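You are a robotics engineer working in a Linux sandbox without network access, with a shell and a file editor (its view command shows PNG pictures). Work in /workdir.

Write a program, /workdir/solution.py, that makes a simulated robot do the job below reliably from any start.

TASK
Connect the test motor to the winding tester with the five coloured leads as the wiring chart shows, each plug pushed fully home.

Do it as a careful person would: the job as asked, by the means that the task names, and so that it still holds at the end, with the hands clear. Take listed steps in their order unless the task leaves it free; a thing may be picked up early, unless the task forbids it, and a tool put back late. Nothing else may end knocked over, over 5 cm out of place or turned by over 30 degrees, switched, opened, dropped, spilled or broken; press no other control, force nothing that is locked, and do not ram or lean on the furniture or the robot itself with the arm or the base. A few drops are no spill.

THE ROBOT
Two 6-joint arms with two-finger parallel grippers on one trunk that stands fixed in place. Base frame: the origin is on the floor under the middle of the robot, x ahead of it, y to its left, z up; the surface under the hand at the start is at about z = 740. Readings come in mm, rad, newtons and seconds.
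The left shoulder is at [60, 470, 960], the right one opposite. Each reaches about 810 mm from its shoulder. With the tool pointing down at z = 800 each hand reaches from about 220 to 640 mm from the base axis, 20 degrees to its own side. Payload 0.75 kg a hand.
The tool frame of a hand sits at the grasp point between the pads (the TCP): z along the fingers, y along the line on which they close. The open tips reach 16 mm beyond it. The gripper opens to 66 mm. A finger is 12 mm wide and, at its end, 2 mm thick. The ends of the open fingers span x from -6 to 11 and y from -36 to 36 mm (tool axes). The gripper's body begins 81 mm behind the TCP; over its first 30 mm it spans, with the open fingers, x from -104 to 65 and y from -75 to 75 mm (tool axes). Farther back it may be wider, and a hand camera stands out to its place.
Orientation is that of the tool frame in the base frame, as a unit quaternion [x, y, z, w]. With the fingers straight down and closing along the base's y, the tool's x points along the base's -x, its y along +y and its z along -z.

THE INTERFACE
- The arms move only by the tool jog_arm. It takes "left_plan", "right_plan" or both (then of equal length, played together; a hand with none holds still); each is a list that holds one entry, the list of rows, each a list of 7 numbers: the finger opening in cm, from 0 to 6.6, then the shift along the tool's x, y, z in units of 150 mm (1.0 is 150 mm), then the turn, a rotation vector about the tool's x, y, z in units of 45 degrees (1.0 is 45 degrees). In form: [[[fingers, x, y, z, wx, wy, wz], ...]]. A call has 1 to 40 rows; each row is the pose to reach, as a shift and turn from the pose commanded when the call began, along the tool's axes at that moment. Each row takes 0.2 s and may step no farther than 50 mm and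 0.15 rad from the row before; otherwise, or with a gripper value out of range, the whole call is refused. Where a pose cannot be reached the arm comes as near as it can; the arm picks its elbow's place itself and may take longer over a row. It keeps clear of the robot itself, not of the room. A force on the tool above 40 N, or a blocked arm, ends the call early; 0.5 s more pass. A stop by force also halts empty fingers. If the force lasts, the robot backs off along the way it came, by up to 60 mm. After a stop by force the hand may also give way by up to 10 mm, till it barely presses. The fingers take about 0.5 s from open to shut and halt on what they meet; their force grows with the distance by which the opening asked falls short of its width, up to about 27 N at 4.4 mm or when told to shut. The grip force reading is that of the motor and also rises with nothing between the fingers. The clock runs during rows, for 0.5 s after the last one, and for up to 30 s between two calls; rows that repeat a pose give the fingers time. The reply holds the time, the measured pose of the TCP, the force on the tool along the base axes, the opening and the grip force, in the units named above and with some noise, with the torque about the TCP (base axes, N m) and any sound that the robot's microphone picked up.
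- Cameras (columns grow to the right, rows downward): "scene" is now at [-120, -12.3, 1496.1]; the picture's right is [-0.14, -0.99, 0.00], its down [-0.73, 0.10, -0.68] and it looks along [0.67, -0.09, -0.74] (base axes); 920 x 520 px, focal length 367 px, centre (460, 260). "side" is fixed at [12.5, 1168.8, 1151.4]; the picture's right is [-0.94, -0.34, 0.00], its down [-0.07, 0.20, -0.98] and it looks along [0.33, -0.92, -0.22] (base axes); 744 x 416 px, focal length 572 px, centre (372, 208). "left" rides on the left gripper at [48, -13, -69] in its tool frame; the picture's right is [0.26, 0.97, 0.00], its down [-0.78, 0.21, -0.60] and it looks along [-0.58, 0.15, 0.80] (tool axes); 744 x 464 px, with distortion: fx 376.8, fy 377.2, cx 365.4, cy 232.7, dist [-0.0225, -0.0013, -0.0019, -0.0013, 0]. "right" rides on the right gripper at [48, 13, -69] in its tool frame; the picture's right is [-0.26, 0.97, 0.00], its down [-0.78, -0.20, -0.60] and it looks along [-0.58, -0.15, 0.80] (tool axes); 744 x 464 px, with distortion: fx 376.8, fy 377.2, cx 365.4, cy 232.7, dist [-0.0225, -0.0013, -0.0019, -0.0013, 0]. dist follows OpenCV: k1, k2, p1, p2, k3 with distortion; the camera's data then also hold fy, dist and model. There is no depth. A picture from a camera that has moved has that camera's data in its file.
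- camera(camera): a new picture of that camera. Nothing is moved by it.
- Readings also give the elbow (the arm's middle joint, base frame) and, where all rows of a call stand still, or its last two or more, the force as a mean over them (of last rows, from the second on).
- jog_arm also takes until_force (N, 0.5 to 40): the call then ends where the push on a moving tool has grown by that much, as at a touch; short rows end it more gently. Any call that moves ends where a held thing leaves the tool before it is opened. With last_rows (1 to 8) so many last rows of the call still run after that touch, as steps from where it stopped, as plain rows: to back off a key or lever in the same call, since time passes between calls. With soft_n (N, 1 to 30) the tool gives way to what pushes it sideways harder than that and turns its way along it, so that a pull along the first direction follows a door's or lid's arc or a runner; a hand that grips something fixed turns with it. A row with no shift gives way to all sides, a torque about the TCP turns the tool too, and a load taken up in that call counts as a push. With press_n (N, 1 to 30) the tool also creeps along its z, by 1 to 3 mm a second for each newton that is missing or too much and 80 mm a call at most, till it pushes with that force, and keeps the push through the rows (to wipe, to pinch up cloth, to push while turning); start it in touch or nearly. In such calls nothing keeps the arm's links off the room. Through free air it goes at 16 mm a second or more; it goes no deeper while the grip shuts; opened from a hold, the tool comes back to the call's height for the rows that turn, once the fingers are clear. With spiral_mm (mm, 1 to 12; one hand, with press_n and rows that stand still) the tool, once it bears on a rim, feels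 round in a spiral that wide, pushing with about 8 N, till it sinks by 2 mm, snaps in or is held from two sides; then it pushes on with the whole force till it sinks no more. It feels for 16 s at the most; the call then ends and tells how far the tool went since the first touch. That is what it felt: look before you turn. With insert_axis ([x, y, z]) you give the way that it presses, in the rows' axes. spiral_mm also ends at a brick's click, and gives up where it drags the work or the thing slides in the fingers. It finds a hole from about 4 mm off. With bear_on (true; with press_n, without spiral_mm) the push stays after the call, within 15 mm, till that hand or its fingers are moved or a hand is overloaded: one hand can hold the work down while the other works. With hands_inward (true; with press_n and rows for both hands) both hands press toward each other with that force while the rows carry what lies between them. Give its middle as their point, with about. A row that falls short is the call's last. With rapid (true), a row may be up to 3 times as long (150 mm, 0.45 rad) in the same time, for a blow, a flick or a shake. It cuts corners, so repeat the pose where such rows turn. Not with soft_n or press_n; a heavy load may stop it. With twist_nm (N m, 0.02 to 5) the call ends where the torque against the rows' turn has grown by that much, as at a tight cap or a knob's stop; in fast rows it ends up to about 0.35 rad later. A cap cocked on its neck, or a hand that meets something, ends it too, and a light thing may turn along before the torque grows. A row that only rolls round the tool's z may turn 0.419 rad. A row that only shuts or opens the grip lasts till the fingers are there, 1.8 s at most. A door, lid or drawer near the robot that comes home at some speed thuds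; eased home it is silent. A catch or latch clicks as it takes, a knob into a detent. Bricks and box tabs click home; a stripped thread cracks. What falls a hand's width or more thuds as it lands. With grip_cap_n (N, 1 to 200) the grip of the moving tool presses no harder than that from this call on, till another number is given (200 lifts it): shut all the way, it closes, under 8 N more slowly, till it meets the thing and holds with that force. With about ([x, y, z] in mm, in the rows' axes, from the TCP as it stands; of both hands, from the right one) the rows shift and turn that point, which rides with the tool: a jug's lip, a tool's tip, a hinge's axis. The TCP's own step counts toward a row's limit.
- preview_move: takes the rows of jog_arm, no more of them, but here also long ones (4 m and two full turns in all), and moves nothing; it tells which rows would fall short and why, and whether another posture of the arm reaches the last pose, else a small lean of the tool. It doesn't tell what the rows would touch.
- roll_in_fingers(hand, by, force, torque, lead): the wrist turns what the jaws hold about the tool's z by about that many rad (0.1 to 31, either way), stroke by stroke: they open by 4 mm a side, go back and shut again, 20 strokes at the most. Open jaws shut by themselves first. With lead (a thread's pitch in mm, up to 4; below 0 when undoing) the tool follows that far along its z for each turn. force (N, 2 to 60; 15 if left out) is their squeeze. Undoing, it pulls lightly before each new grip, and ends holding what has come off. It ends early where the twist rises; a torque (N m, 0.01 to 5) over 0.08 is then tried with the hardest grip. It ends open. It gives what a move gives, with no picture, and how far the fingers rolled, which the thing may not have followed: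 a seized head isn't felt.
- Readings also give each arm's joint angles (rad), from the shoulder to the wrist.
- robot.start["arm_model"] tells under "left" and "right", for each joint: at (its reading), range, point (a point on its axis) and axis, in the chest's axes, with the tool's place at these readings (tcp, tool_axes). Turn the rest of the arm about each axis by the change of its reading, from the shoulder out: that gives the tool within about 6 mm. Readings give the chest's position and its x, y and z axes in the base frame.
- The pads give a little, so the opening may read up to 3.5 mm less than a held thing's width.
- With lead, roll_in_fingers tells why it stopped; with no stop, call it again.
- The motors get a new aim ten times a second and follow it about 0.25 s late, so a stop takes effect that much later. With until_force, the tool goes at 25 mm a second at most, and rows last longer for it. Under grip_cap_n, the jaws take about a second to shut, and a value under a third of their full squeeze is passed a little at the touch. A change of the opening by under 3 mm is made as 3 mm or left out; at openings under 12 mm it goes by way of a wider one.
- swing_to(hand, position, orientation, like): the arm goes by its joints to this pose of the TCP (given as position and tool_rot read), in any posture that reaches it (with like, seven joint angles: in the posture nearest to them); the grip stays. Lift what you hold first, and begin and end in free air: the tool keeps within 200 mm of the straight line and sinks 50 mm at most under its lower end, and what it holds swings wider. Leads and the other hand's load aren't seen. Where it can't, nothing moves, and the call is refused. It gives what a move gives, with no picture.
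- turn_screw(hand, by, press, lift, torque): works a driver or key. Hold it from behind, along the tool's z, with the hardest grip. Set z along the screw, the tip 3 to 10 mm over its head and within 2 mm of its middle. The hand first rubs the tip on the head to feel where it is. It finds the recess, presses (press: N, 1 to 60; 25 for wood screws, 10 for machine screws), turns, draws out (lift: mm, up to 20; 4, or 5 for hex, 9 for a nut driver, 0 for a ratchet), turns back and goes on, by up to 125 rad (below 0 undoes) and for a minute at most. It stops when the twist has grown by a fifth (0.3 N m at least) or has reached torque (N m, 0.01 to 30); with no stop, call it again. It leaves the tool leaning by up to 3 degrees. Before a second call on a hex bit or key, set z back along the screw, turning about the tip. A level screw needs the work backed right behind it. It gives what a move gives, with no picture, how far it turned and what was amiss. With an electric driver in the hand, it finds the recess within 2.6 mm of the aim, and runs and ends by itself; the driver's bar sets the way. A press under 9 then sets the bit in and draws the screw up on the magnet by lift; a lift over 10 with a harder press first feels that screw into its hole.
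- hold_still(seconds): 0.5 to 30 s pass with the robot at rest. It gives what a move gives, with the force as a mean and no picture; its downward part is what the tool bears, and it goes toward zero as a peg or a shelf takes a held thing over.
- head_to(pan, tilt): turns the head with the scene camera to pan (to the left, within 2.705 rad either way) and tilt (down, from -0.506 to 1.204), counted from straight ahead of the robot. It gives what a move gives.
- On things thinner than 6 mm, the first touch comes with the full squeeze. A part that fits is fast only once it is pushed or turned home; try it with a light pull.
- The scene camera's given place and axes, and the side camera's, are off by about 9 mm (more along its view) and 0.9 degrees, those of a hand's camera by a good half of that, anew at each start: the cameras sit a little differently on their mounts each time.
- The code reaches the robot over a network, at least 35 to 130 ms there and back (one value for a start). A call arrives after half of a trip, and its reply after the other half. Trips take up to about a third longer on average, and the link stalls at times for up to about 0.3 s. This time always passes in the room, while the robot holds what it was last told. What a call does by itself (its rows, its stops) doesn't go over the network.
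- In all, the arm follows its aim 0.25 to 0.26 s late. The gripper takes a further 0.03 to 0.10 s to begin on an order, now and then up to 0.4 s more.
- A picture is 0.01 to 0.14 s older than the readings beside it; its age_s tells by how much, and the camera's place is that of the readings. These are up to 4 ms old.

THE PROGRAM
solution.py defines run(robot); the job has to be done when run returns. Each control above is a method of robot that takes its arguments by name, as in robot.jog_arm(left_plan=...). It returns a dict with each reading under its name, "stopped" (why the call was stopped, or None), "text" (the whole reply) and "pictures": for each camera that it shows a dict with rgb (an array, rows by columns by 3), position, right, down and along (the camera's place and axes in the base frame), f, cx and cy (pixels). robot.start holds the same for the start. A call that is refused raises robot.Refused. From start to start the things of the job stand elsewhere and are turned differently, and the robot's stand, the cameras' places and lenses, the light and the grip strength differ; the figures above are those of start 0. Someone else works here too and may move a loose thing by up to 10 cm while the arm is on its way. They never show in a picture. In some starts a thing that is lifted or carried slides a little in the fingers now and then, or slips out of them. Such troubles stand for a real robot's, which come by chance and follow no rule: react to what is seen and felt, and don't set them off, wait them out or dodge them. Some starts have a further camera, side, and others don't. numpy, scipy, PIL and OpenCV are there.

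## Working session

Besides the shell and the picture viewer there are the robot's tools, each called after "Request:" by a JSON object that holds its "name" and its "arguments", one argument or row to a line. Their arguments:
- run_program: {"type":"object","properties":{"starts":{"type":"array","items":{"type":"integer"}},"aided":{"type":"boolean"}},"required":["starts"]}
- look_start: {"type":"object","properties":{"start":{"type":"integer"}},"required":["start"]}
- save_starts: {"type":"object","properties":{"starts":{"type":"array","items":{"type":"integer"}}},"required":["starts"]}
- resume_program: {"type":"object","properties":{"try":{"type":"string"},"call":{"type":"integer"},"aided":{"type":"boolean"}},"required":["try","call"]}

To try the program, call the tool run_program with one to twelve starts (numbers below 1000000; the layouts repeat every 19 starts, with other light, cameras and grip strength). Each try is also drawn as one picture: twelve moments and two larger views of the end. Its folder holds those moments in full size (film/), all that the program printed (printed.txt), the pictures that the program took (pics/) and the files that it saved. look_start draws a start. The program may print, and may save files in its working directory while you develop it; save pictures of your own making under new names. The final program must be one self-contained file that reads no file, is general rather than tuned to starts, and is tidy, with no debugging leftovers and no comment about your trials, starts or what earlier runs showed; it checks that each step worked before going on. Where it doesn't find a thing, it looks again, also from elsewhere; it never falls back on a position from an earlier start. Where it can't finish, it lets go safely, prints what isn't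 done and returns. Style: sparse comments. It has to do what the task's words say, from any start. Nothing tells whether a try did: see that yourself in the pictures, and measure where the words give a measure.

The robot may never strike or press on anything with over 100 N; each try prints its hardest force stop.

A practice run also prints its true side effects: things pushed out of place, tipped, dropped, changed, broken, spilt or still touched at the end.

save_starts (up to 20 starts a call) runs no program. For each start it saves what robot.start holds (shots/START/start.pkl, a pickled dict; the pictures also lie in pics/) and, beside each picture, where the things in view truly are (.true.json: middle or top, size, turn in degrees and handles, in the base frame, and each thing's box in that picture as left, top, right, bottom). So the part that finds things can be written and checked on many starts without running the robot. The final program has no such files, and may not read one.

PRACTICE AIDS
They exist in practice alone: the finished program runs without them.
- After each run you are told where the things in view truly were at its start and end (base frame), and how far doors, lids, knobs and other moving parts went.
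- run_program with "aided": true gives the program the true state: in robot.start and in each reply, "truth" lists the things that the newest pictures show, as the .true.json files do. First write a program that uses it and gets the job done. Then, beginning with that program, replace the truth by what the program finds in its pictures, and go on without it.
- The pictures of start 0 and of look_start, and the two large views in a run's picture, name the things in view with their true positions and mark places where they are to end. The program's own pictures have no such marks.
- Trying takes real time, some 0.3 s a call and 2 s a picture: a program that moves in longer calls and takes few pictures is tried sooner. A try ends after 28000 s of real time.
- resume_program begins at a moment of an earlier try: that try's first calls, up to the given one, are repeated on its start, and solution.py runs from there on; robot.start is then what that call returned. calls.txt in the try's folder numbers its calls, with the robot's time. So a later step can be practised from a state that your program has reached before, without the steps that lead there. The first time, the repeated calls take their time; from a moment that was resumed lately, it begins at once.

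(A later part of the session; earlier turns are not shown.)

```bash
cd /workdir; cat src/j_insert.py src/z_run.py; cat build.py dev/log.py dev/ed.py dev/brief.py
```

```text
SEATED = 1.7
MAX_LAG = 77.0
ROCKING = [(0, 0), (0, 1), (0, -1), (0, 1), (0, -1), (0, 0)]


class Insertion:
    """Brings the plug in a hand into a socket, by the hand's camera."""

    def __init__(self, hand, colour, name):
        self.hand, self.arm, self.colour, self.name = hand, hand.arm, colour, name
        self.offset = hand.panel.socket(name)
        self.bias, self.felt, self.tip = np.zeros(3), np.zeros(3), np.array([-35.0, 0, 120])
        self.snapped, self.out = False, PIN

    def look(self, slack=3):
        hand = self.hand
        shot = hand.eye.look()
        if not hand.feel(self.colour, shot, slipped=False) and self.tip[0] < -3:
            raise Trouble(f"the {self.colour} plug sits badly in the fingers")
        fit = hand.panel.track(shot, self.panel, slack, hand.in_hand())
        if fit.share > 0.35:
            self.panel = shot.pose @ fit.pose
        self.tip = apply(inv(self.panel @ self.offset) @ self.arm.pose @ hand.held, [PIN, 0, 0])
        note(hand, "aim", fit=fit, tip=self.tip, panel=self.panel, name=self.name)  #dev
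        return fit.share > 0.35

    def goal(self, tip, rise=0.0):
        return self.hand.aimed(self.panel @ self.offset @ frame(self.bias), self.roll, tip, rise)

    def approach(self):
        shot, self.roll = self.hand.view_panel(self.name)
        self.panel = self.hand.panel.pose
        self.hand.feel(self.colour, shot)
        for tip, rise in ((-20, 45), (-11, 0)):
            self.hand.check_grip(self.colour)
            self.hand.go(self.goal(tip, rise))
            if not self.look(6):
                raise Trouble(f"socket {self.name} cannot be seen")

    def align(self):
        """Creep up to the socket till the tip is on its axis."""
        for k in range(12):
            self.hand.check_grip(self.colour)
            self.hand.go(self.goal(-10 if self.tip[0] > -3 else -6.5 if self.tip[0] < -8 else min(self.tip[0] + 3.2, -1.5)), pace=10)
            self.look()
            if self.tip[0] > -4.5 and self.off_axis(self.bias) < 1 + 0.08 * k:
                return

    def off_axis(self, bias):
        return np.linalg.norm((self.tip - bias)[1:])

    def wound(self, tip, force, rock):
        """The joint aim for that depth and tilt, wound up to push along the axis with that force."""
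        arm, axis = self.arm, self.panel[:3, 0]
        pin = self.panel @ self.offset @ turn([self.roll, 0, 0]) @ frame([8, 0, 0])
        q = arm.kin.solve(pin @ turn(np.radians([*rock, 0])) @ inv(pin) @ self.goal(tip), arm.q)[0]
        pose, J = arm.kin.jacobian(q)
        way = np.linalg.lstsq(J, np.r_[axis, 0, 0, 0], rcond=None)[0] * (1 if force >= 0 else -1)
        rest = q + arm.sag + (arm.band[1] - arm.sag) * np.tanh(8 * way / np.abs(way).max())
        strain = J.T @ np.r_[axis, np.cross(pose[:3, :3] @ self.hand.held[:3, 3], axis)] / STIFFNESS
        while force > 0 and np.linalg.norm(arm.kin.pose(rest + force * strain)[:3, 3] - arm.pose[:3, 3]) > MAX_LAG:
            force -= 0.2
        return rest + force * strain

    def press(self, tip, force, rock=0.0):
        """Push, rocking the plug by that many degrees so that it does not bind."""
        arm = self.arm
        corners = [arm.aim] + [self.wound(tip, force, (a * rock, b * rock)) for a, b in (ROCKING if rock else [(0, 0)])]
        done = arm.send([q for a, b in zip(corners, corners[1:]) for q in arm.steps(a, b, 14) + [b]])
        self.snapped |= "snap" in (arm.reply.get("heard") or "")
        note(self.hand, "press", force=float(force), lag=np.linalg.norm(arm.kin.pose(arm.aim)[:3, 3] - arm.pose[:3, 3]))  #dev
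        self.look()
        return done

    def sight_error(self):
        """A tip on the panel's face can seem to lie deeper or short of it only by an error along the line of sight."""
        ray = unit(self.tip - (inv(self.panel @ self.offset) @ self.arm.pose @ self.hand.eye.mount)[:3, 3])
        return ray * [0, 1, 1] * np.clip(0.7 * self.tip[0] / max(ray[0], 0.25), -3.5, 3.5)

    def enter(self):
        """Push gently; True once the pin is in the hole."""
        force, depth = 0.0, self.tip[0]
        while depth < 3 and force < 7 and self.press(depth + 1.8, force, float(force > 2)):
            if self.tip[0] < depth + 0.6:
                force, self.felt = force + 1.5, self.sight_error()
            if self.tip[0] < 1 and min(self.off_axis(self.bias), self.off_axis(self.felt)) > 2.8:
                return False
            depth = max(depth, self.tip[0])
        return depth >= 3

    def drive(self):
        """Push harder and harder; True once the plug is home."""
        force, seated = 3.0, 0
        for k in range(14):
            depth = self.tip[0]
            done = self.press(depth + (4 if depth < 9 else 2), force, 0 if self.snapped else min(1.5 + 0.2 * k, 3))
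            self.out = PIN + self.hand.panel.kind["seat"] - self.tip[0]
            if self.out < -5:
                break
            seated = seated + 1 if self.out < SEATED + self.snapped else 0
            if seated > 1 or seated and self.snapped and (self.out < 0.7 or not done):
                return True
            force = min(force + (2 if self.tip[0] < depth + 3 or force < 7 else 0), 22)
        return False

    def relax(self, unloaded):
        self.panel = unloaded
        self.hand.go(self.goal(self.tip[0]), pace=15, free=False)

    def withdraw(self):
        for force in (0, -3, -6, -9, -12):
            if self.tip[0] > 1:
                self.press(self.tip[0] - 4, force - 0.1, 1.5)
        self.hand.go(self.goal(-10), pace=8)

    def release(self):
        hand = self.hand
        self.arm.grip(24.0)
        clear = [self.goal(self.tip[0] - 3, 25), self.goal(self.tip[0] - 23, 60)]
        hand.held, hand.panel.plugged[self.colour] = None, self.name
        hand.lying.pop(self.colour, None)
        hand.go(*clear, pace=15)

    def seat(self):
        """Push the plug home and let go of it, or else draw it back; True if it is left in the socket."""
        unloaded = self.panel
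        try:
            stays = self.enter() and self.drive() or self.snapped
            self.relax(unloaded)
            if not stays:
                self.withdraw()
                return False
        except Trouble:
            if self.tip[0] < 3:
                raise
            self.relax(unloaded)
        self.release()
        return True

    def insert(self):
        self.approach()
        for lift in (0, None, None, -2, 2):
            self.bias = self.felt if lift is None else apply(turn([self.roll, 0, 0]), [0, 0, lift])
            note(self.hand, "bias", bias=self.bias)  #dev
            self.align()
            if self.seat():
                return
            self.look(6)
        raise Trouble(f"the {self.colour} plug did not go into {self.name}")

    def push_again(self):
        """Take hold of a plug that stands out of its socket, and push it home."""
        hand, out, self.snapped = self.hand, self.out, False
        self.roll, self.panel, self.tip[0] = hand.choose_roll(self.name), hand.panel.pose, PIN - out
        self.arm.opening = 32.0
        for rise in (60, 25, 8, 0):
            hand.go(self.goal(self.tip[0], rise), pace=20)
            shot = hand.eye.look()
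            fit = hand.panel.track(shot, self.panel, 6)
            if fit.share > 0.35:
                self.panel = shot.pose @ fit.pose
        self.arm.grip(0.0)
        hand.held = inv(self.arm.pose) @ self.panel @ self.offset @ turn([self.roll, 0, 0]) @ frame([-out, 0, 0])
        unloaded = self.panel
        try:
            hand.feel(self.colour, hand.eye.look())
            self.drive()
        finally:
            self.relax(unloaded)
            self.release()
CHART = {"red": ("L1", "U"), "yellow": ("L2", "V"), "blue": ("L3", "W"), "black": ("T", "PTC"), "green": ("E", "PE")}
ATTEMPTS = 8


class Job:
    """One end of one lead."""

    def __init__(self, hand, colour, name):
        self.hand, self.panel, self.colour, self.name = hand, hand.panel, colour, name
        self.failures, self.insertion = 0, None
        self.needs_free, self.in_way = hand.needs_free(name), Counter()

    @property
    def done(self):
        return self.colour in self.panel.home

    def size_up(self):
        """See which other leads lie in the way of the plug."""
        ground = self.hand.inspect(self.colour)[1]
        self.in_way = Counter({ground.cover(): 3}) + Counter({ground.neighbour(): 1.5 * ground.crowded()})
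        note(self.hand, "size", way=dict(self.in_way))  #dev

    def harm(self, later):
        """How much it hinders the work to do this job before another one on the same panel."""
        harm = 10 * (self.name in later.needs_free) + 4 * max(0, self.failures // 2 - later.failures // 2)
        if later.colour in self.hand.lying:
            ahead, aside, _ = apply(inv(self.panel.pose @ self.panel.socket(self.name)), middle(self.hand.lying[later.colour]))
            harm += self.in_way[later.colour] + (ahead > -170 and abs(aside) < 45)
        return harm

    def seen_home(self):
        """See whether the plug is home, from two places if need be."""
        hand, panel, insertion = self.hand, self.panel, self.insertion
        hand.arm.opening = 66.0
        panel.home.discard(self.colour)
        for name in (self.name, panel.kind["sockets"][1 if self.name == panel.kind["sockets"][2] else 2]):
            shot, _ = hand.view_panel(name)
            out = hand.seating(shot, self.colour, self.name)
            if out is not None:
                insertion.out = out
            elif panel.vacant(shot, self.name):
                del panel.plugged[self.colour]
                raise Trouble(f"the {self.colour} plug is out of its socket")
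            if insertion.out < (3.5 if insertion.snapped else 2.3):
                panel.home.add(self.colour)
                break
        return self.done

    def check(self):
        if not self.seen_home():
            raise Trouble(f"the {self.colour} plug stands out by {self.insertion.out:.0f} mm")

    def attempt(self):
        if self.colour not in self.panel.plugged:
            self.hand.fetch(self.colour)
            self.insertion = Insertion(self.hand, self.colour, self.name)
            self.insertion.insert()
        elif self.seen_home():
            return
        else:
            self.insertion.push_again()
        self.check()


def find_panel(robot, hand):
    """Spot a hand's panel with the head's camera, and make sure of it from close by."""
    panel = hand.panel
    for pan in (None, 0.0, 0.3, -0.3):
        if pan is not None:
            robot.head_to(pan=pan, tilt=0.8)
        scene = Shot(robot.camera(camera="scene")["pictures"]["scene"])
        pose, score = panel.search(scene, frame([540, hand.sign * 140, SOCKET_HEIGHT]), (130, 240, 0, 0.42), 1.5)
        note(hand, "scene", score=score, plug=pose)  #dev
        if score > 0.15:
            panel.pose = pose
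            try:
                hand.view_panel(panel.kind["sockets"][2])
            except Trouble as trouble:
                print(trouble)
            hand.park()
        if panel.known:
            return
    raise Trouble(f"the {panel.name} cannot be found")


def next_job(jobs):
    """The job to do now: the earliest in the list, half-done leads first, unless another order does less harm."""
    begun = {job.colour for job in jobs if job.done}
    left = sorted((job for job in jobs if not job.done and job.failures < ATTEMPTS),
                  key=lambda job: (job.failures // 2, job.colour not in begun))
    firsts = []
    for hand in {job.hand for job in left}:
        orders = permutations([job for job in left if job.hand is hand])
        firsts.append(min(orders, key=lambda order: sum(a.harm(b) for a, b in combinations(order, 2)))[0])
    return min(firsts, key=left.index, default=None)


def recover(robot, job):
    """Lay down what the hand holds and get it clear."""
    for tries in range(4):
        try:
            if tries > 1:
                job.hand.arm.grip(30.0)
            job.hand.put_back(job.colour)
            return job.hand.park(afresh=True)
        except (Trouble, robot.Refused) as trouble:
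            print(f"{job.name}: {trouble}")
    raise Trouble("an arm cannot get clear")


def carry_out(robot, job, step, park=True):
    note(job.hand, "job", colour=job.colour, name=job.name, needs=job.needs_free)  #dev
    if not job.panel.known:
        find_panel(robot, job.hand)
    try:
        step()
        if park:
            job.hand.park()
    except (Trouble, robot.Refused) as trouble:
        print(f"{job.name}: {trouble}")
        note(job.hand, "trouble", why=str(trouble))  #dev
        job.failures += 1
        recover(robot, job)


def prepare(robot, hands):
    """Find the boxes and the plugs; gives the jobs in the order that keeps the waiting plugs on the bench and uncovered."""
    for hand in hands:
        hand.arm.swing(hand.lookout(370, 400))
        hand.eye.look()
    for hand in hands:
        find_panel(robot, hand)
    for hand in hands:
        hand.survey(list(CHART))
        hand.park()
    jobs = [Job(hand, colour, name) for colour in CHART for hand, name in zip(hands, CHART[colour])]

    def ahead(hand, colour):
        return hand.lying[colour][0, 3] if colour in hand.lying else 380.0

    def rank(job):
        lead = np.mean([ahead(hand, job.colour) for hand in hands])
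        return -lead if lead > 400 else lead, ahead(job.hand, job.colour)

    return sorted(jobs, key=rank)


def work(robot, hands, jobs):
    sized_up = set()
    while job := next_job(jobs):
        if job not in sized_up and job.colour not in job.panel.plugged:
            sized_up.add(job)
            carry_out(robot, job, job.size_up)
            continue
        sized_up.clear()
        carry_out(robot, job, job.attempt)
        if next_job(jobs) is None:
            for hand in hands:
                for job in jobs:
                    if job.hand is hand and job.done:
                        carry_out(robot, job, job.check, park=False)
                hand.park()


def run(robot):
    robot = Tap(robot)  #dev
    panels = [Panel(TESTER), Panel(MOTOR)]
    hands = [Hand(robot, side, panel, panels) for side, panel in zip(("left", "right"), panels)]
    robot.hands = hands  #dev
    try:
        jobs = prepare(robot, hands)
        jobs = pick(jobs)  #dev
        work(robot, hands, jobs)
    except (Trouble, robot.Refused) as trouble:
        print(f"Giving up: {trouble}")
    missing = [f"{colour} to {panel.name} {name}" for colour, names in CHART.items()
               for panel, name in zip(panels, names) if colour not in panel.home]
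    print("Not done: " + ", ".join(missing) if missing else "All ten plugs are home.")
import sys,glob
parts=[open(f).read() for f in sorted(glob.glob('/workdir/src/[a-z]_*.py'))]
dev=len(sys.argv)>1
text='\n\n'.join(parts)
if dev: text+='\n\n'+open('/workdir/dev/log.py').read()+''.join(open(f).read() for f in sys.argv[2:])
else: text=''.join(l for l in text.splitlines(True) if not l.rstrip().endswith('#dev'))
open('/workdir/solution.py','w').write(text)
compile(text,'solution.py','exec')
import pickle, time
def say(*a):
    with open('notes.txt','a') as f: print(*a,file=f)
np.set_printoptions(precision=1, suppress=True, linewidth=200)
class Tap:
    def __init__(s,robot): s.r=robot; s.start=robot.start; s.Refused=robot.Refused; s.log=[]; s.n=0; s.truth=None; s.heard=None; s.hands=[]
    def __getattr__(s,name):
        f=getattr(s.r,name)
        def g(**k):
            o=f(**k); s.n+=1
            if 'truth' in o and name=='camera': s.truth=o['truth']
            if o.get('heard') or o.get('stopped'): say(s.n,'   !!',o.get('heard'),o.get('stopped'))
            if 'out of reach' in o.get('text',''): say(s.n,'   !!','short',None)
            s.log.append((name,s.n,k,{a:b for a,b in o.items() if a not in('pictures','text')},{c:{a:b for a,b in p.items() if a!='rgb'} for c,p in o.get('pictures',{}).items()}))
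            return o
        return g
    def note(s,tag,**k): s.log.append(('note',s.n,tag,k))
    def save(s): pickle.dump(({a:b for a,b in s.start.items() if a!='pictures'},s.log),open('log.pkl','wb'))
def state(h):
    A=h.arm
    return dict(side=A.side,q=A.q,aim=A.aim,pose=A.pose,gap=A.gap,opening=A.opening,sag=A.sag.copy(),band=A.band.copy(),mount=h.eye.mount,held=h.held,lying=dict(h.lying),ppose=h.panel.pose,home=dict(h.panel.plugged))
def note(h,tag,**k):
    R=h.arm.robot; out=[]
    for a,b in list(k.items()):
        if isinstance(b,Fit): k[a]=dict(pose=b.pose,share=b.share,count=b.count); out.append('%.2f/%d'%(b.share,b.count))
        elif isinstance(b,np.ndarray) and b.shape==(4,4):
            if a not in('guess','panel') or tag=='view': out.append('%s %s %.0f'%(a,b[:3,3].round(),np.degrees(heading(b))))
        elif isinstance(b,float): out.append('%s %.2f'%(a,b))
        else: out.append(str(np.round(b,1)) if isinstance(b,(list,np.ndarray)) else str(b))
    if tag=='feel' and k['fit']:
        H=FIRM.pose@h.eye.mount@k['fit']['pose']; d=untwist(H); out.append('%s %s gap %.1f'%(d[:3],np.degrees(d[3:]).round(),h.arm.gap))
    if tag in('down','press'): out.append('F %s'%h.arm.force.round())
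    say(R.n,h.arm.side[0],tag,*out)
    R.note(tag,**{**state(h),**k},all=[state(x) for x in R.hands])
def pick(jobs): return jobs
TAPS=[]
_init=Tap.__init__
def _i(s,r): _init(s,r); TAPS.append(s)
Tap.__init__=_i
_run=run
def run(robot):
    try: _run(robot)
    finally: TAPS[-1].save()
def sub(p,a,b,n=1):
    p='/workdir/src/'+p; s=open(p).read(); assert s.count(a)>=1,(p,a); open(p,'w').write(s.replace(a,b,n))
def cut(p,a,b,new):
    p='/workdir/src/'+p; s=open(p).read(); i=s.index(a); j=s.index(b,i) if b else len(s); open(p,'w').write(s[:i]+new+s[j:])
"""one line per job"""
import sys,re,glob
ALL="-a" in sys.argv
def vec(l): return re.sub(r'\s+',' ',l[l.index('['):l.index(']')+1]).replace('[ ','[').replace(' ]',']')
for pat in sys.argv[1:]:
  for run in sorted(glob.glob(f'/workdir/runs/{pat}*'),key=lambda s:int(s.split('start')[-1])):
    print('==',run.split('/')[-1]); line=''; F=None; first=False; n=0; outs=[]
    for l in open(run+'/notes.txt'):
        w=l.split(); tag=w[2] if w[1] in 'lr' else '!!'
        if tag=='job':
            if line and (ALL or re.search(r'<|bias|MISS|VIEW|held|\|.*\||lag[6-9]|n[2-9]\d|out[1-9]|out-[1-9]|None',line)): print(line)
            line=f'{w[0]} {w[1]} {w[3]}>{w[4]}'; F=None; n=0; continue
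        if tag in('survey','view','sight','scene'):
            if tag=='sight' and 'None' in l: line+=' MISS@'+w[0]
            if tag=='view' and ('None' in l or float(w[3].split('/')[0])<0.55): line+=' VIEW'+w[3]+'@'+w[0]
            continue
        if tag=='ground':
            r=[float(x) for x in re.findall(r'\d+\.?\d*',vec(l))]
            if min(r)<16: line+=' room'+vec(l)
            first=True
        elif tag=='shift': line+=' shift@'+w[0]; first=False
        elif tag=='down': pass
        elif tag=='size':
            l=l.replace('None: 3, ','').replace('None: 3','')
            if '{}' not in l: line+=' way'+l[l.index('{'):].strip().replace("'",'').replace(' ','')
            else: line=''
        elif tag=='bias':
            if float(max(map(abs,map(float,re.findall(r'-?\d+\.?\d*',vec(l))))))>0: line+=' bias'+vec(l)
        elif tag=='feel':
            if first:
                v=[float(x) for x in re.findall(r'-?\d+\.?\d*',l[l.index('['):])]; first=False
                if abs(v[0])>3 or abs(v[2])>2.5 or abs(v[4])>5: line+=' held x%.1f z%.1f p%.0f g%.1f'%(v[0],v[2],v[4],v[6])
        elif tag=='aim': n+=1
        elif tag=='press':
            f=float(w[4])
            if F is None or (F!=0 and f==0): line+=f' |{n}'; n=0
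            F=f; lag=float(w[6]); 
            if line.endswith('SNAP'): line+=' F%.0f lag%.0f n%d'%(F,lag,n)
        elif tag=='check': line+=' out'+w[6]+('' if float(w[4].split('/')[0])>0.4 and float(w[8])>0.6 else '(%s %s)'%(w[4],w[8]))
        elif tag=='!!': line+=' SNAP' if 'snap None' in l else ' <%s@%s>'%(' '.join(w[2:12]),w[0])
        else: line+=' <'+l.strip()+'>'
    print(open(run+'/printed.txt').read()[-200:].strip().split('\n')[-1])
```

```bash
cd /workdir; ls runs | tail -14; for s in 33 35 30 37 32; do echo == $s; cat runs/028*start$s/printed.txt | cut -c1-120; done; cat dev/show.py dev/lib.py dev/res.py
```

```text
027_start33
027_start6
028_start20
028_start22
028_start24
028_start26
028_start30
028_start31
028_start32
028_start33
028_start34
028_start35
028_start36
028_start37
== 33
T: the arm was stopped
T: the arm was stopped
T: the arm was stopped
T: the arm was stopped
T: the arm was stopped
T: the arm was stopped
T: the arm was stopped
T: the arm was stopped
Not done: black to tester T
== 35
W: the arm was stopped
W: the arm was stopped
PTC: the black plug sits badly in the fingers
T: the black plug has slid in the fingers
T: the black plug has slid in the fingers
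W: the arm was stopped
W: the arm was stopped
W: the arm was stopped
W: the arm was stopped
W: the arm was stopped
W: the arm was stopped
Not done: blue to motor W
== 30
L2: the yellow plug has slid in the fingers
L1: the red plug has slid in the fingers
W: the blue plug has slid in the fingers
All ten plugs are home.
== 37
W: the blue plug sits badly in the fingers
All ten plugs are home.
== 32
V: socket V is out of reach
PTC: the arm was stopped
V: the motor is not where it was
All ten plugs are home.
"""python dev/show.py RUN cols scale n n n ..."""
from lib import *
run,cols,scale=sys.argv[1],int(sys.argv[2]),float(sys.argv[3]); ims=[]; lab=[]
for n in sys.argv[4:]:
    r=run
    if ':' in n: r,n=n.split(':'); run=r
    L=pickle.load(open(f'/workdir/runs/{r}/log.pkl','rb'))[1]; n=min((e[1] for e in L if e[0]=='camera'),key=lambda k:abs(k-int(n))); lab.append(str(n))
    sh,N=shot_at(r,int(n)); ims.append(cv2.resize(overlay(sh,N),None,fx=scale,fy=scale,interpolation=cv2.INTER_AREA if scale<1 else cv2.INTER_CUBIC))
montage(ims,cols,'/workdir/view/a.png',lab)
import sys,glob
sys.path.insert(0,'/workdir/dev')
from tools import *
from am import ARM_MODEL
def note(*a,**k): pass
for f in sorted(glob.glob('/workdir/src/[a-z]_*.py')): exec(open(f).read())
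def rz(a): return Rot.from_rotvec([0,0,a]).as_matrix()
def ry(a): return Rot.from_rotvec([0,a,0]).as_matrix()
def rx(a): return Rot.from_rotvec([a,0,0]).as_matrix()
def flip(h,p,r=0):
    h,p,r=np.radians([h,p,r]); return rz(h)@rx(r)@ry(-p)@np.diag([1.,-1,-1])
KIN={s:Kinematics(ARM_MODEL[s],frame([0,0,960])) for s in('left','right')}
def start(n): return pickle.load(open(f'/workdir/shots/{n}/start.pkl','rb'))
def truths(n):
    out={}
    for f in glob.glob(f'/workdir/shots/{n}/pics/*.true.json'):
        d=json.load(open(f)); d=d if isinstance(d,list) else d.get('things',d)
        for t in d:
            c=t.get('centre'); 
            if c is not None: out[(t['name'],tuple(np.round(c,-1)))]=t
    return list(out.values())
def load(run):
    """list of dicts: camera pictures with the note that follows them"""
    st,L=pickle.load(open(f'/workdir/runs/{run}/log.pkl','rb'))
    files=[f for f in sorted(glob.glob(f'/workdir/runs/{run}/pics/*.png'),key=lambda f:int(f.split('/')[-1].split('_')[0])) if not f.split('/')[-1].startswith('000_')]
    out=[]; last=st
    for k,e in enumerate(L):
        if e[0]=='camera':
            cam=e[2]['camera']; d=dict(e[4][cam]); f=files[len(out)]; assert f.endswith(cam+'.png'),(f,cam)
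            d.update(file=f,cam=cam,truth=e[3].get('truth'),reading=last,n=e[1])
            if k+1<len(L) and L[k+1][0]=='note': d.update(tag=L[k+1][2],**L[k+1][3])
            out.append(d)
        elif e[0]!='note': last=e[3]
    return st,L,out
def rgb(d): return cv2.imread(d['file'])[...,::-1]
def shot_of(d): return Shot(dict(d,rgb=rgb(d)))
class FakeArm:
    def __init__(s,side): s.side=side; s.sign=1 if side=='left' else -1
def hand_shots(run):
    st,L,P=load(run); eyes={s:Eye(FakeArm(s)) for s in('left','right')}
    for p in P:
        if p['cam'] in eyes:
            e=eyes[p['cam']]; r=p['reading']; c=p['cam']
            e.arm.pose=p.get('pose',frame(r[c+'_position'],Rot.from_quat(r[c+'_tool_rot']).as_matrix())); e.arm.gap=r[c+'_finger_gap']
            yield p,e,e.adopt(dict(p,rgb=rgb(p)))
def runs_of(*pre): return sorted([f.split('/')[-1] for q in pre for f in glob.glob(f'/workdir/runs/{q}_start*')],key=lambda s:int(s.split('start')[1]))
def bgr(shot,g=0.7): return np.ascontiguousarray((255*(np.clip(shot.image[...,::-1],0,255)/255)**g).astype(np.uint8))
def draw_fit(im,shot,fit,s=1,o=(0,0)):
    uv=shot.project(apply(fit.pose,fit.points))
    for p,g in zip(uv,fit.good):
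        cv2.circle(im,tuple(np.round(((p-o+.5)*s-.5)*16).astype(int)),14,(0,255,255) if g else (0,0,255),-1,cv2.LINE_AA,4)
    return im
def zoom(shot,c,w,h,s,fit=None,g=0.7):
    x=int(np.clip(c[0]-w//2,0,shot.width-w)); y=int(np.clip(c[1]-h//2,0,shot.height-h))
    im=cv2.resize(bgr(shot,g)[y:y+h,x:x+w],None,fx=s,fy=s,interpolation=cv2.INTER_CUBIC)
    for f in (fit if isinstance(fit,list) else [fit]):
        if f is not None and hasattr(f,'points'): draw_fit(im,shot,f,s,(x,y))
    return im

def shot_at(run,n,_c={}):
    """hand shot of call n with the notes made on it"""
    if run not in _c: _c[run]=pickle.load(open(f'/workdir/runs/{run}/log.pkl','rb'))
    st,L=_c[run]
    cams=[e for e in L if e[0]=='camera']; k=[e[1] for e in cams].index(n); cam=cams[k][2]['camera']
    files=[f for f in sorted(glob.glob(f'/workdir/runs/{run}/pics/*.png'),key=lambda f:int(f.split('/')[-1].split('_')[0])) if not f.split('/')[-1].startswith('000_')]
    files=files[-len(cams):]
    d=dict(cams[k][4][cam],rgb=cv2.imread(files[k])[...,::-1]); N={e[2]:e[3] for e in L if e[0]=='note' and e[1]==n}; N['truth']=cams[k][3].get('truth')
    if cam=='scene' or len(N)<2: return Shot(d),N
    s=[v for t,v in N.items() if t!='truth'][0]; e=Eye(FakeArm(cam)); e.arm.pose,e.arm.gap,e.mount,e.share=s['pose'],s['gap'],s['mount'],1
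    return e.adopt(d),N
def overlay(sh,N,kind=None):
    im=bgr(sh,.8)
    for tag,v in N.items():
        if tag!='truth' and v.get('fit'):
            Pn=Panel(TESTER if v['side']=='left' else MOTOR); Pn.plugged=v['home']; m=plug_edges(v['colour']) if tag in('sight','feel','check') else Pn.edges
            P=m(inv(v['fit']['pose'])[:3,3])[0]
            for p in sh.project(apply(v['fit']['pose'],P)): cv2.circle(im,tuple(np.round(p*16).astype(int)),10,(0,255,255),-1,cv2.LINE_AA,4)
    return im
"""build a resume probe: python dev/res.py RUN CALL probe.py   (probe defines probe(robot,hands,N))"""
import sys,base64,glob
sys.path.insert(0,'/workdir/dev')
from lib import *
run,call,probe=sys.argv[1],int(sys.argv[2]),sys.argv[3]
st,L=pickle.load(open(f'/workdir/runs/{run}/log.pkl','rb'))
notes={}
for e in L:
    if e[0]=='note' and e[1]<=call and 'all' in e[3]: notes[e[2]]=e[3]; notes['last']=e[3]; at=e[1]
print('state of call',at)
blob=base64.b64encode(pickle.dumps((st['arm_model'],notes))).decode()
s='\n\n'.join(open(f).read() for f in sorted(glob.glob('/workdir/src/[a-z]_*.py')))+open('/workdir/dev/log.py').read()
s+=f'''import base64
MODEL,NOTES=pickle.loads(base64.b64decode("{blob}"))
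def run(robot):
    robot=Tap(robot); robot.start=dict(robot.start); robot.start.update(robot.hold_still(seconds=0.5),arm_model=MODEL)
    panels=[Panel(TESTER),Panel(MOTOR)]
    hands=robot.hands=[Hand(robot,side,panel,panels) for side,panel in zip(("left","right"),panels)]
    for h,S in zip(hands,NOTES['last']['all']):
        A=h.arm; A.aim,A.band,A.opening=S['aim'],S['band'],S['opening']; h.eye.mount,h.eye.share=S['mount'],1; h.panel.known=True
        h.held,h.lying,h.panel.pose,h.panel.plugged=S['held'],S['lying'],S['ppose'],S['home']; h.panel.home=set(S['home'])
    try: probe(robot,hands,NOTES)
    finally: robot.save()
'''+open(probe).read()
open('/workdir/solution.py','w').write(s)
```

```bash
cd /workdir; awk '$1>=415 && $1<=520' runs/028*start30/notes.txt | cut -c1-170
```

```text
415 r press force 7.00 lag 29.70 F [-14.  -4.   7.]
416 r feel yellow 0.84/83 [-1.1  0.1  0.3] [ 2.  0. -0.] gap 14.4
416 r aim 0.81/109 [13.5  0.2 -0.7] V
417    !! snap None
417 r press force 9.00 lag 32.02 F [-13.  -2.   7.]
418 r feel yellow 0.72/70 [-1.5  0.1  0.4] [ 4.  1. -0.] gap 14.4
418 r aim 0.78/95 [17.6  0.1  0.2] V
423 r view 0.85/224 roll -0.00 panel [ 525. -223.  787.] -4
423 r check yellow 0.73/108 out -0.14 tint 1.00
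424 l job red L1 set()
426 l sight red score 1.00 plug [334. 337. 745.] 90 0.78/114
426 l size {None: 3}
427 l job red L1 set()
429 l sight red score 1.00 plug [342. 354. 738.] 95 0.84/124
429 l ground [22. 22.] gap_to 86.37
432 l sight red score 0.99 plug [344. 353. 739.] 95 0.78/114
434 l sight red score 0.99 plug [350. 362. 738.] 95 0.80/118
436 l down [-1.2  0.5  5. ] F [-1.  2.  2.]
437 l down [-1.  -0.1  2.4] F [-3.  2.  7.]
438 l down [-1.1 -0.2  2.3] F [-1. -3. 11.]
441 l feel red 0.75/76 [ 2.6  0.3 -1.9] [7. 6. 0.] gap 14.4
444 l view 0.79/247 roll 0.00 panel [520.  86. 772.] 4
444 l feel red 0.77/66 [ 3.1  0.2 -3.3] [13.  7. -0.] gap 14.0
446 l feel red 0.60/52 [ 3.2  0.2 -3.3] [13.  7. -0.] gap 14.0
446 l aim 1.00/169 [-28.1  -4.2  41.7] L1
448 l feel red 0.65/56 [ 3.2  0.2 -3.4] [13.  7. -0.] gap 14.0
448 l aim 1.00/71 [-16.   -1.   -3.8] L1
448 l bias [0. 0. 0.]
450 l feel red 0.64/55 [ 3.2  0.2 -3.5] [13.  7. -0.] gap 14.0
450 l aim 1.00/105 [-6.9  0.6 -1.8] L1
452 l feel red 0.65/56 [ 3.2  0.2 -3.6] [14.  7. -0.] gap 14.0
452 l aim 0.98/110 [-4.7 -0.1 -0.8] L1
454 l feel red 0.66/57 [ 3.2  0.3 -3.6] [14.  8. -0.] gap 14.0
454 l aim 0.98/115 [-2.2 -0.9 -0.7] L1
455 l press force 0.00 lag 9.71 F [-2.  3.  0.]
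456 l feel red 0.63/54 [ 3.2  0.2 -3.8] [14.  8. -0.] gap 14.0
456 l aim 0.99/124 [-0.5 -0.8 -1.1] L1
457 l press force 0.00 lag 9.78 F [-4.  2.  2.]
458 l feel red 0.69/59 [ 3.2  0.1 -3.8] [14.  9. -1.] gap 14.0
458 l aim 0.98/123 [ 0.4 -1.4 -0.6] L1
459 l press force 0.00 lag 10.46 F [-5.  2.  2.]
460 l feel red 0.65/56 [ 3.2  0.1 -3.8] [14.  9. -1.] gap 14.0
460 l aim 0.98/123 [ 0.5 -2.3 -1.1] L1
461 l press force 1.50 lag 13.26 F [-9.  2.  2.]
462 l feel red 0.69/59 [ 3.2  0.1 -3.7] [13.  8. -1.] gap 14.0
462 l aim 0.98/123 [ 0.5 -2.4 -1. ] L1
463 l press force 3.00 lag 15.45 F [-2.  1.  3.]
464 l feel red 0.74/64 [ 3.  -0.  -3.6] [15.  9. -2.] gap 14.0
464 l aim 0.96/117 [ 4.  -0.1 -4.2] L1
465 l press force 3.00 lag 18.89 F [-7.  1.  4.]
466 l feel red 0.61/51 [ 2.7 -0.9 -3.7] [16.  9. -3.] gap 12.9
466 l aim 0.97/118 [ 5.9 -1.3 -5.2] L1
467 l press force 5.00 lag 25.47 F [-12.   3.   6.]
468 l feel red 0.70/58 [ 2.6 -0.  -3. ] [28.  8. -3.] gap 12.9
468 l aim 0.98/118 [ 6.1 -0.2 -5.7] L1
469 l press force 7.00 lag 29.35 F [-13.   2.   6.]
470 l feel red 0.67/57 [ 2.1 -0.2 -3. ] [29.  8. -3.] gap 12.9
470 l aim 0.97/116 [ 6.3 -0.5 -7.6] L1
471 l press force 9.00 lag 34.55 F [-14.   0.   6.]
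472 l feel red 0.70/59 [ 1.5 -0.2 -3.1] [30.  9. -3.] gap 12.9
472 l aim 0.97/114 [ 6.1 -0.6 -8.3] L1
473 l press force 11.00 lag 38.38 F [-16.  -0.   4.]
474 l feel red 0.66/55 [ 0.6 -0.2 -2.8] [30.  9. -3.] gap 12.9
474 l aim 0.95/114 [ 6.1 -0.6 -8.1] L1
475 l press force 13.00 lag 43.25 F [-17.  -0.   4.]
476 l feel red 0.66/56 [-0.5 -0.2 -2.8] [29.  9. -3.] gap 12.9
476 l aim 0.97/117 [ 6.1 -0.5 -8.2] L1
477 l press force 15.00 lag 48.06 F [-17.   0.   3.]
478 l feel red 0.64/54 [-2.  -0.2 -2.5] [29.  9. -2.] gap 12.9
478 l aim 0.96/116 [ 6.  -0.5 -8.4] L1
479 l press force 17.00 lag 53.30 F [-20.   0.   4.]
480 l feel red 0.68/54 [-3.6 -0.2 -2.2] [30.  9. -4.] gap 12.9
480 l aim 0.97/119 [ 5.9 -0.8 -8.7] L1
481 l press force 19.00 lag 58.40 F [-20.  -1.   4.]
482 l feel red 0.60/48 [-5.3 -0.3 -2.1] [30.  9. -4.] gap 12.9
482 l aim 0.97/120 [ 5.9 -0.8 -8.8] L1
483 l press force 21.00 lag 62.68 F [-21.  -2.   4.]
484 l feel red 0.62/52 [-7.5 -0.5 -2.2] [28.  9. -3.] gap 12.9
484 l aim 0.94/120 [ 6.  -0.8 -9.5] L1
485 l press force 22.00 lag 65.66 F [-22.  -2.   2.]
486 l feel red 0.72/62 [-9.9 -0.8 -2.4] [28.  9. -3.] gap 12.9
486 l aim 0.92/118 [ 6.  -1.2 -9.9] L1
487 l press force 22.00 lag 66.11 F [-19.  -4.   0.]
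488 l feel red 0.68/59 [-12.3  -0.5  -2.1] [30.  8. -3.] gap 12.9
488 l aim 0.91/118 [ 5.9 -0.7 -9.3] L1
489 l press force 22.00 lag 65.40 F [-17.  -4.   1.]
490 l feel red 0.74/66 [-13.6  -0.9  -2.3] [30.  8. -4.] gap 12.9
490 l aim 0.90/112 [ 8.5 -1.3 -9.4] L1
491 l press force 22.00 lag 66.09 F [-23.  -1.   3.]
492 l feel red 0.74/66 [-15.   -1.1  -2.2] [30.  8. -5.] gap 12.9
492 l aim 0.88/107 [ 9.8 -1.4 -8.9] L1
494 l press force -0.10 lag 22.12 F [ 1. -1. -2.]
495 l feel red 0.75/62 [-16.5  -1.   -1.6] [30.  9. -7.] gap 12.9
495 l aim 0.90/119 [-0.8  1.4 -5.7] L1
497 l feel red 0.80/70 [-17.6  -1.   -1.7] [30.  9. -7.] gap 12.9
497 l aim 0.98/138 [-11.5   0.7  -2.6] L1
497 l bias [ 0.  -0.1 -0.6]
497 l trouble the red plug has slid in the fingers
501 l down [0.8 0.5 6.1] F [-1.  2.  1.]
502 l down [ 0.3 -0.1  1.7] F [-1.  1.  2.]
503 l down [-0.1 -0.5 -0.2] F [ 0. -1.  3.]
508 l job red L1 set()
510 l sight red score 0.99 plug [355. 346. 739.] 91 0.86/126
510 l size {None: 3}
511 l job red L1 set()
513 l sight red score 0.99 plug [349. 346. 739.] 70 0.81/119
513 l ground [22. 22.] gap_to 122.67
516 l sight red score 0.99 plug [346. 352. 738.] 71 0.76/111
518 l sight red score 0.98 plug [354. 360. 738.] 72 0.79/116
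520 l down [-1.7 -2.8  6. ] F [-1.  0.  0.]
```

```bash
cd /workdir/dev; cat z1.py | head -30; python z1.py 028_start30:448 028_start30:458 028_start30:462 028_start30:464 028_start30:466 028_start30:470 028_start30:486 028_start30:492
```

```text
from lib import *
ims=[];lab=[]
for a in sys.argv[1:]:
    if ':' in a: run,a=a.split(':')
    n=int(a); sh,N=shot_at(run,n); A=N['aim']; Pn=Panel(TESTER if A['side']=='left' else MOTOR)
    S=A['panel']@Pn.socket(A['name']); P=A['pose']@A['held']; c=sh.see(S[:3,3]); s=5; w,h=76,90
    x=int(c[0]-w/2); y=int(max(0,c[1]-25)); im=cv2.resize(bgr(sh,.6)[y:y+h,x:x+w],None,fx=s,fy=s,interpolation=cv2.INTER_CUBIC)
    def dots(p,col):
        for q in sh.see(p): cv2.circle(im,tuple(np.round(((q-(x,y)+.5)*s-.5)*16).astype(int)),16,col,-1,cv2.LINE_AA,4)
    dots(apply(S,ring(2.5,16)),(0,0,255)); dots(apply(S,ring(Pn.kind['disc'],30)),(0,0,255)); dots(apply(P,[(k,0,0) for k in range(0,19,2)]),(0,255,0))
    ims.append(im); lab.append('%d %s'%(n,np.round(A['tip'],1)))
montage(ims,4,'/workdir/view/a.png',lab)
```

View /workdir/view/a.png

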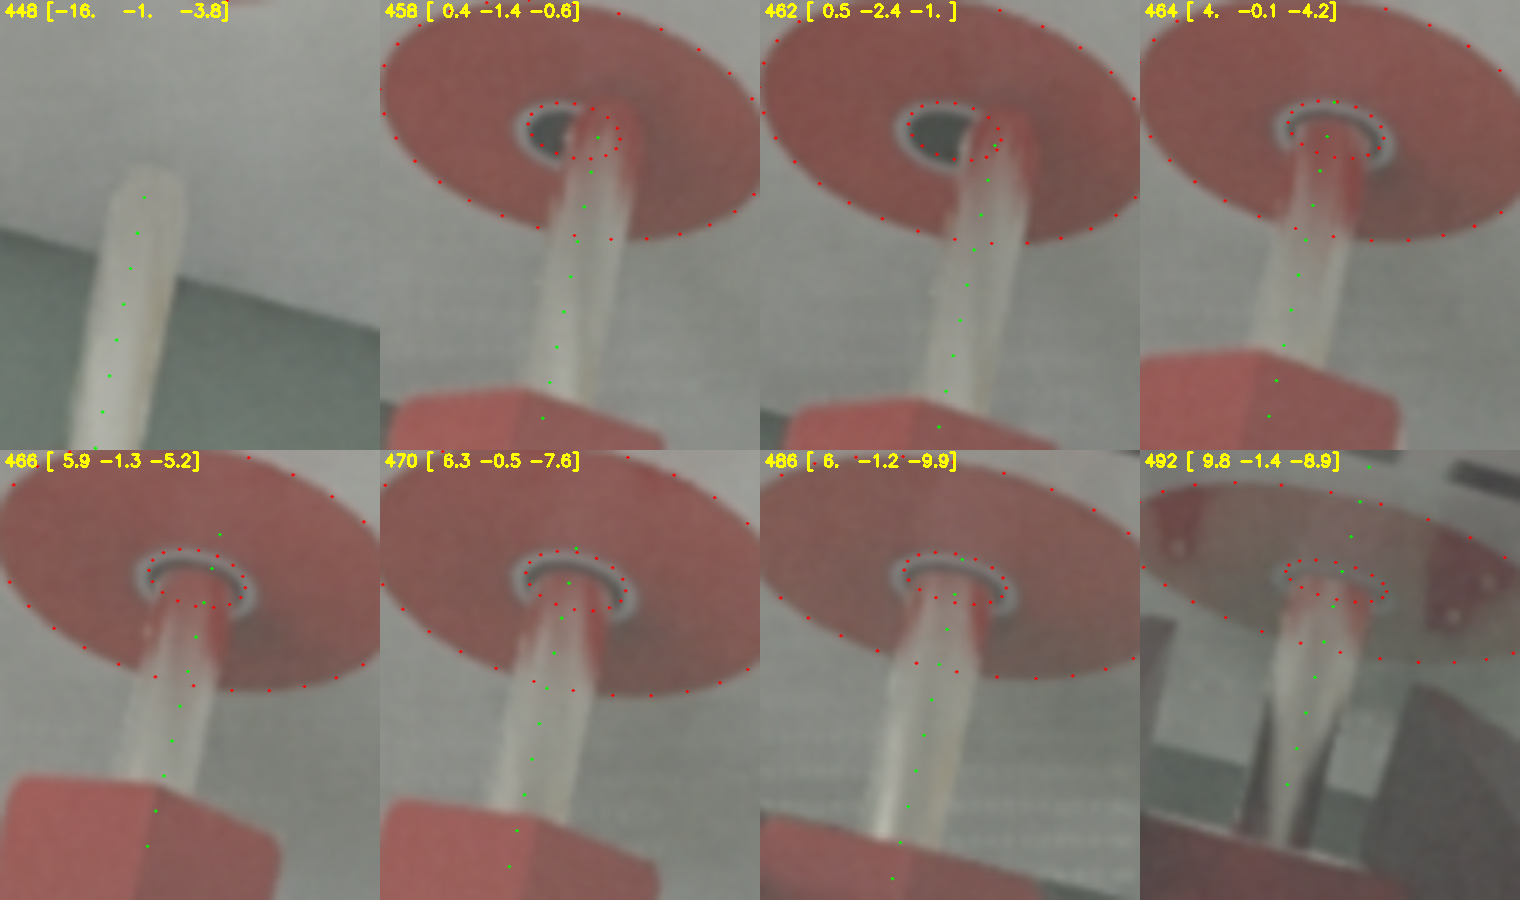

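```bash
cd /workdir; grep -n -B14 -A3 'trouble the arm was stopped' runs/028_start32/notes.txt | cut -c1-170; grep -B22 'trouble the blue plug sits badly' runs/028_start37/notes.txt | cut -c1-170;  grep -B18 -m1 'trouble the black plug has slid' runs/028_start35/notes.txt | cut -c1-170
```

```text
105-125 r ground [22. 22.] gap_to 2.17
106-125 r shift plug [ 476. -180.  747.] -95 place [ 489. -176.  747.] -50 grasp [-17.   0.  10.] 0
107-128 r sight black score 0.86 plug [ 476. -180.  747.] -95 0.68/100
108-130 r sight black score 0.82 plug [ 477. -178.  748.] -95 0.64/94
109-132 r down [0.7 0.6 6.6] F [1. 1. 2.]
110-133 r down [ 1.3 -0.9 -0.4] F [-4. -4.  1.]
111-136 r feel black 0.75/76 [-3.   0.2  7.3] [ -1. -27.  -1.] gap 14.7
112-138 r down [-0.5 -1.1  4.6] F [-0.  1.  1.]
113-139 r down [-0.1 -2.5 -0.3] F [-4. -3.  1.]
114-144 r sight black score 0.93 plug [ 487. -177.  745.] -50 0.89/126
115-145 r down [1.4 0.6 6.9] F [ 3.  3. -2.]
116-146 r down [ 0.6 -1.4  0.1] F [0. 0. 1.]
117-149 r feel black 0.46/46 [-1.3 -2.7 -3.1] [-19.   1.  -0.] gap 16.1
118-150    !! None stopped in row 1 (right hand): the held thing left the tool; the commanded pose is now the measured one
119:150 r trouble the arm was stopped
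120-154 r job black PTC set()
121-156 r sight black score 0.91 plug [ 493. -185.  749.] -50 0.82/120
122-156 r size {None: 3}
523 r check red 0.82/121 out 0.26 tint 1.00
524 r job blue W set()
526 r sight blue score 0.99 plug [ 396. -205.  742.] -113 0.90/133
526 r size {'green': 3}
527 r job blue W set()
529 r sight blue score 1.00 plug [ 398. -184.  746.] -115 0.95/138
529 r ground [22. 22.] gap_to 0.00
529 r shift plug [ 399. -184.  743.] -115 place [ 418. -181.  743.] -50 grasp [-17.   0.  10.] 0
532 r sight blue score 1.00 plug [ 399. -184.  743.] -115 0.82/121
534 r sight blue score 1.00 plug [ 404. -188.  746.] -116 0.83/121
536 r down [-0.8  0.8  8. ] F [-4. -3.  2.]
537 r down [0.4 0.1 2.6] F [1. 1. 1.]
538 r down [0.9 0.1 0. ] F [-4. -4.  2.]
541 r feel blue 0.78/80 [-2.   0.   6.1] [ -1. -26.  -1.] gap 14.6
543 r down [ 0.  -0.5  6.8] F [ 1. -1.  1.]
544 r down [ 0.1 -0.6  1.2] F [-3. -4.  1.]
545 r down [ 0.1 -0.3 -0.4] F [-3. -3.  2.]
550 r sight blue score 0.72 plug [ 418. -181.  746.] -51 0.78/108
551 r down [-0.8  1.2  6.8] F [ 2.  3. -2.]
552 r down [-0.3  1.   4.7] F [-1. -0.  7.]
553 r down [-0.6  1.   2.9] F [-5. -4.  9.]
556 r feel blue 0.17/15 [-0.3 -1.7 -5.4] [-20.  -3.   2.] gap 13.0
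556 r trouble the blue plug sits badly in the fingers
449 l ground [22. 22.] gap_to 0.00
449 l shift plug [489. 183. 743.] 91 place [506. 171. 743.] 20 grasp [-15.   3.  12.] 0
452 l sight black score 0.87 plug [489. 183. 743.] 91 0.83/101
454 l sight black score 0.89 plug [495. 186. 746.] 93 0.75/91
456 l down [0.2 1.  5.4] F [-2.  2.  2.]
457 l down [-0.4  0.1  1.7] F [-4.  3.  2.]
458 l down [-0.5 -0.1  1.7] F [-6.  3.  5.]
459 l down [-0.5 -0.1  1.7] F [-8.  6.  7.]
462 l feel black 0.73/63 [-0.3 -0.3  6.8] [ 14. -34.   6.] gap 13.9
464 l down [1.7 2.9 5.1] F [-4.  1.  2.]
465 l down [1.7 1.3 2.2] F [-2.  3.  2.]
466 l down [2.3 0.4 2. ] F [-4.  3.  5.]
467 l down [2.5 0.  1.9] F [-4.  2.  4.]
472 l sight black score 0.87 plug [510. 172. 749.] 22 0.67/89
473 l down [ 0.4 -1.2  6.4] F [-2.  2.  2.]
474 l down [ 0.7 -1.2  3.8] F [-2.  1.  6.]
475 l down [ 0.7 -1.2  3.3] F [-2.  1.  8.]
478 l feel black 0.86/83 [ 2.9  0.9 -6.6] [-22.   2.   2.] gap 13.0
478 l trouble the black plug has slid in the fingers
```

```bash
cd /workdir/dev; python show.py 028_start37 3 0.62 534 541 550 556 028_start35:454 462 472 478 028_start32:144; grep -n '!!' ../runs/028_start32/notes.txt | grep -v snap
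```

```text
118:150    !! None stopped in row 1 (right hand): the held thing left the tool; the commanded pose is now the measured one
210:263    !! None stopped in row 1 (left hand): the force on the tool passed its limit at 41 N (the readings are from after the stop); the commanded pose is now the measured one
```

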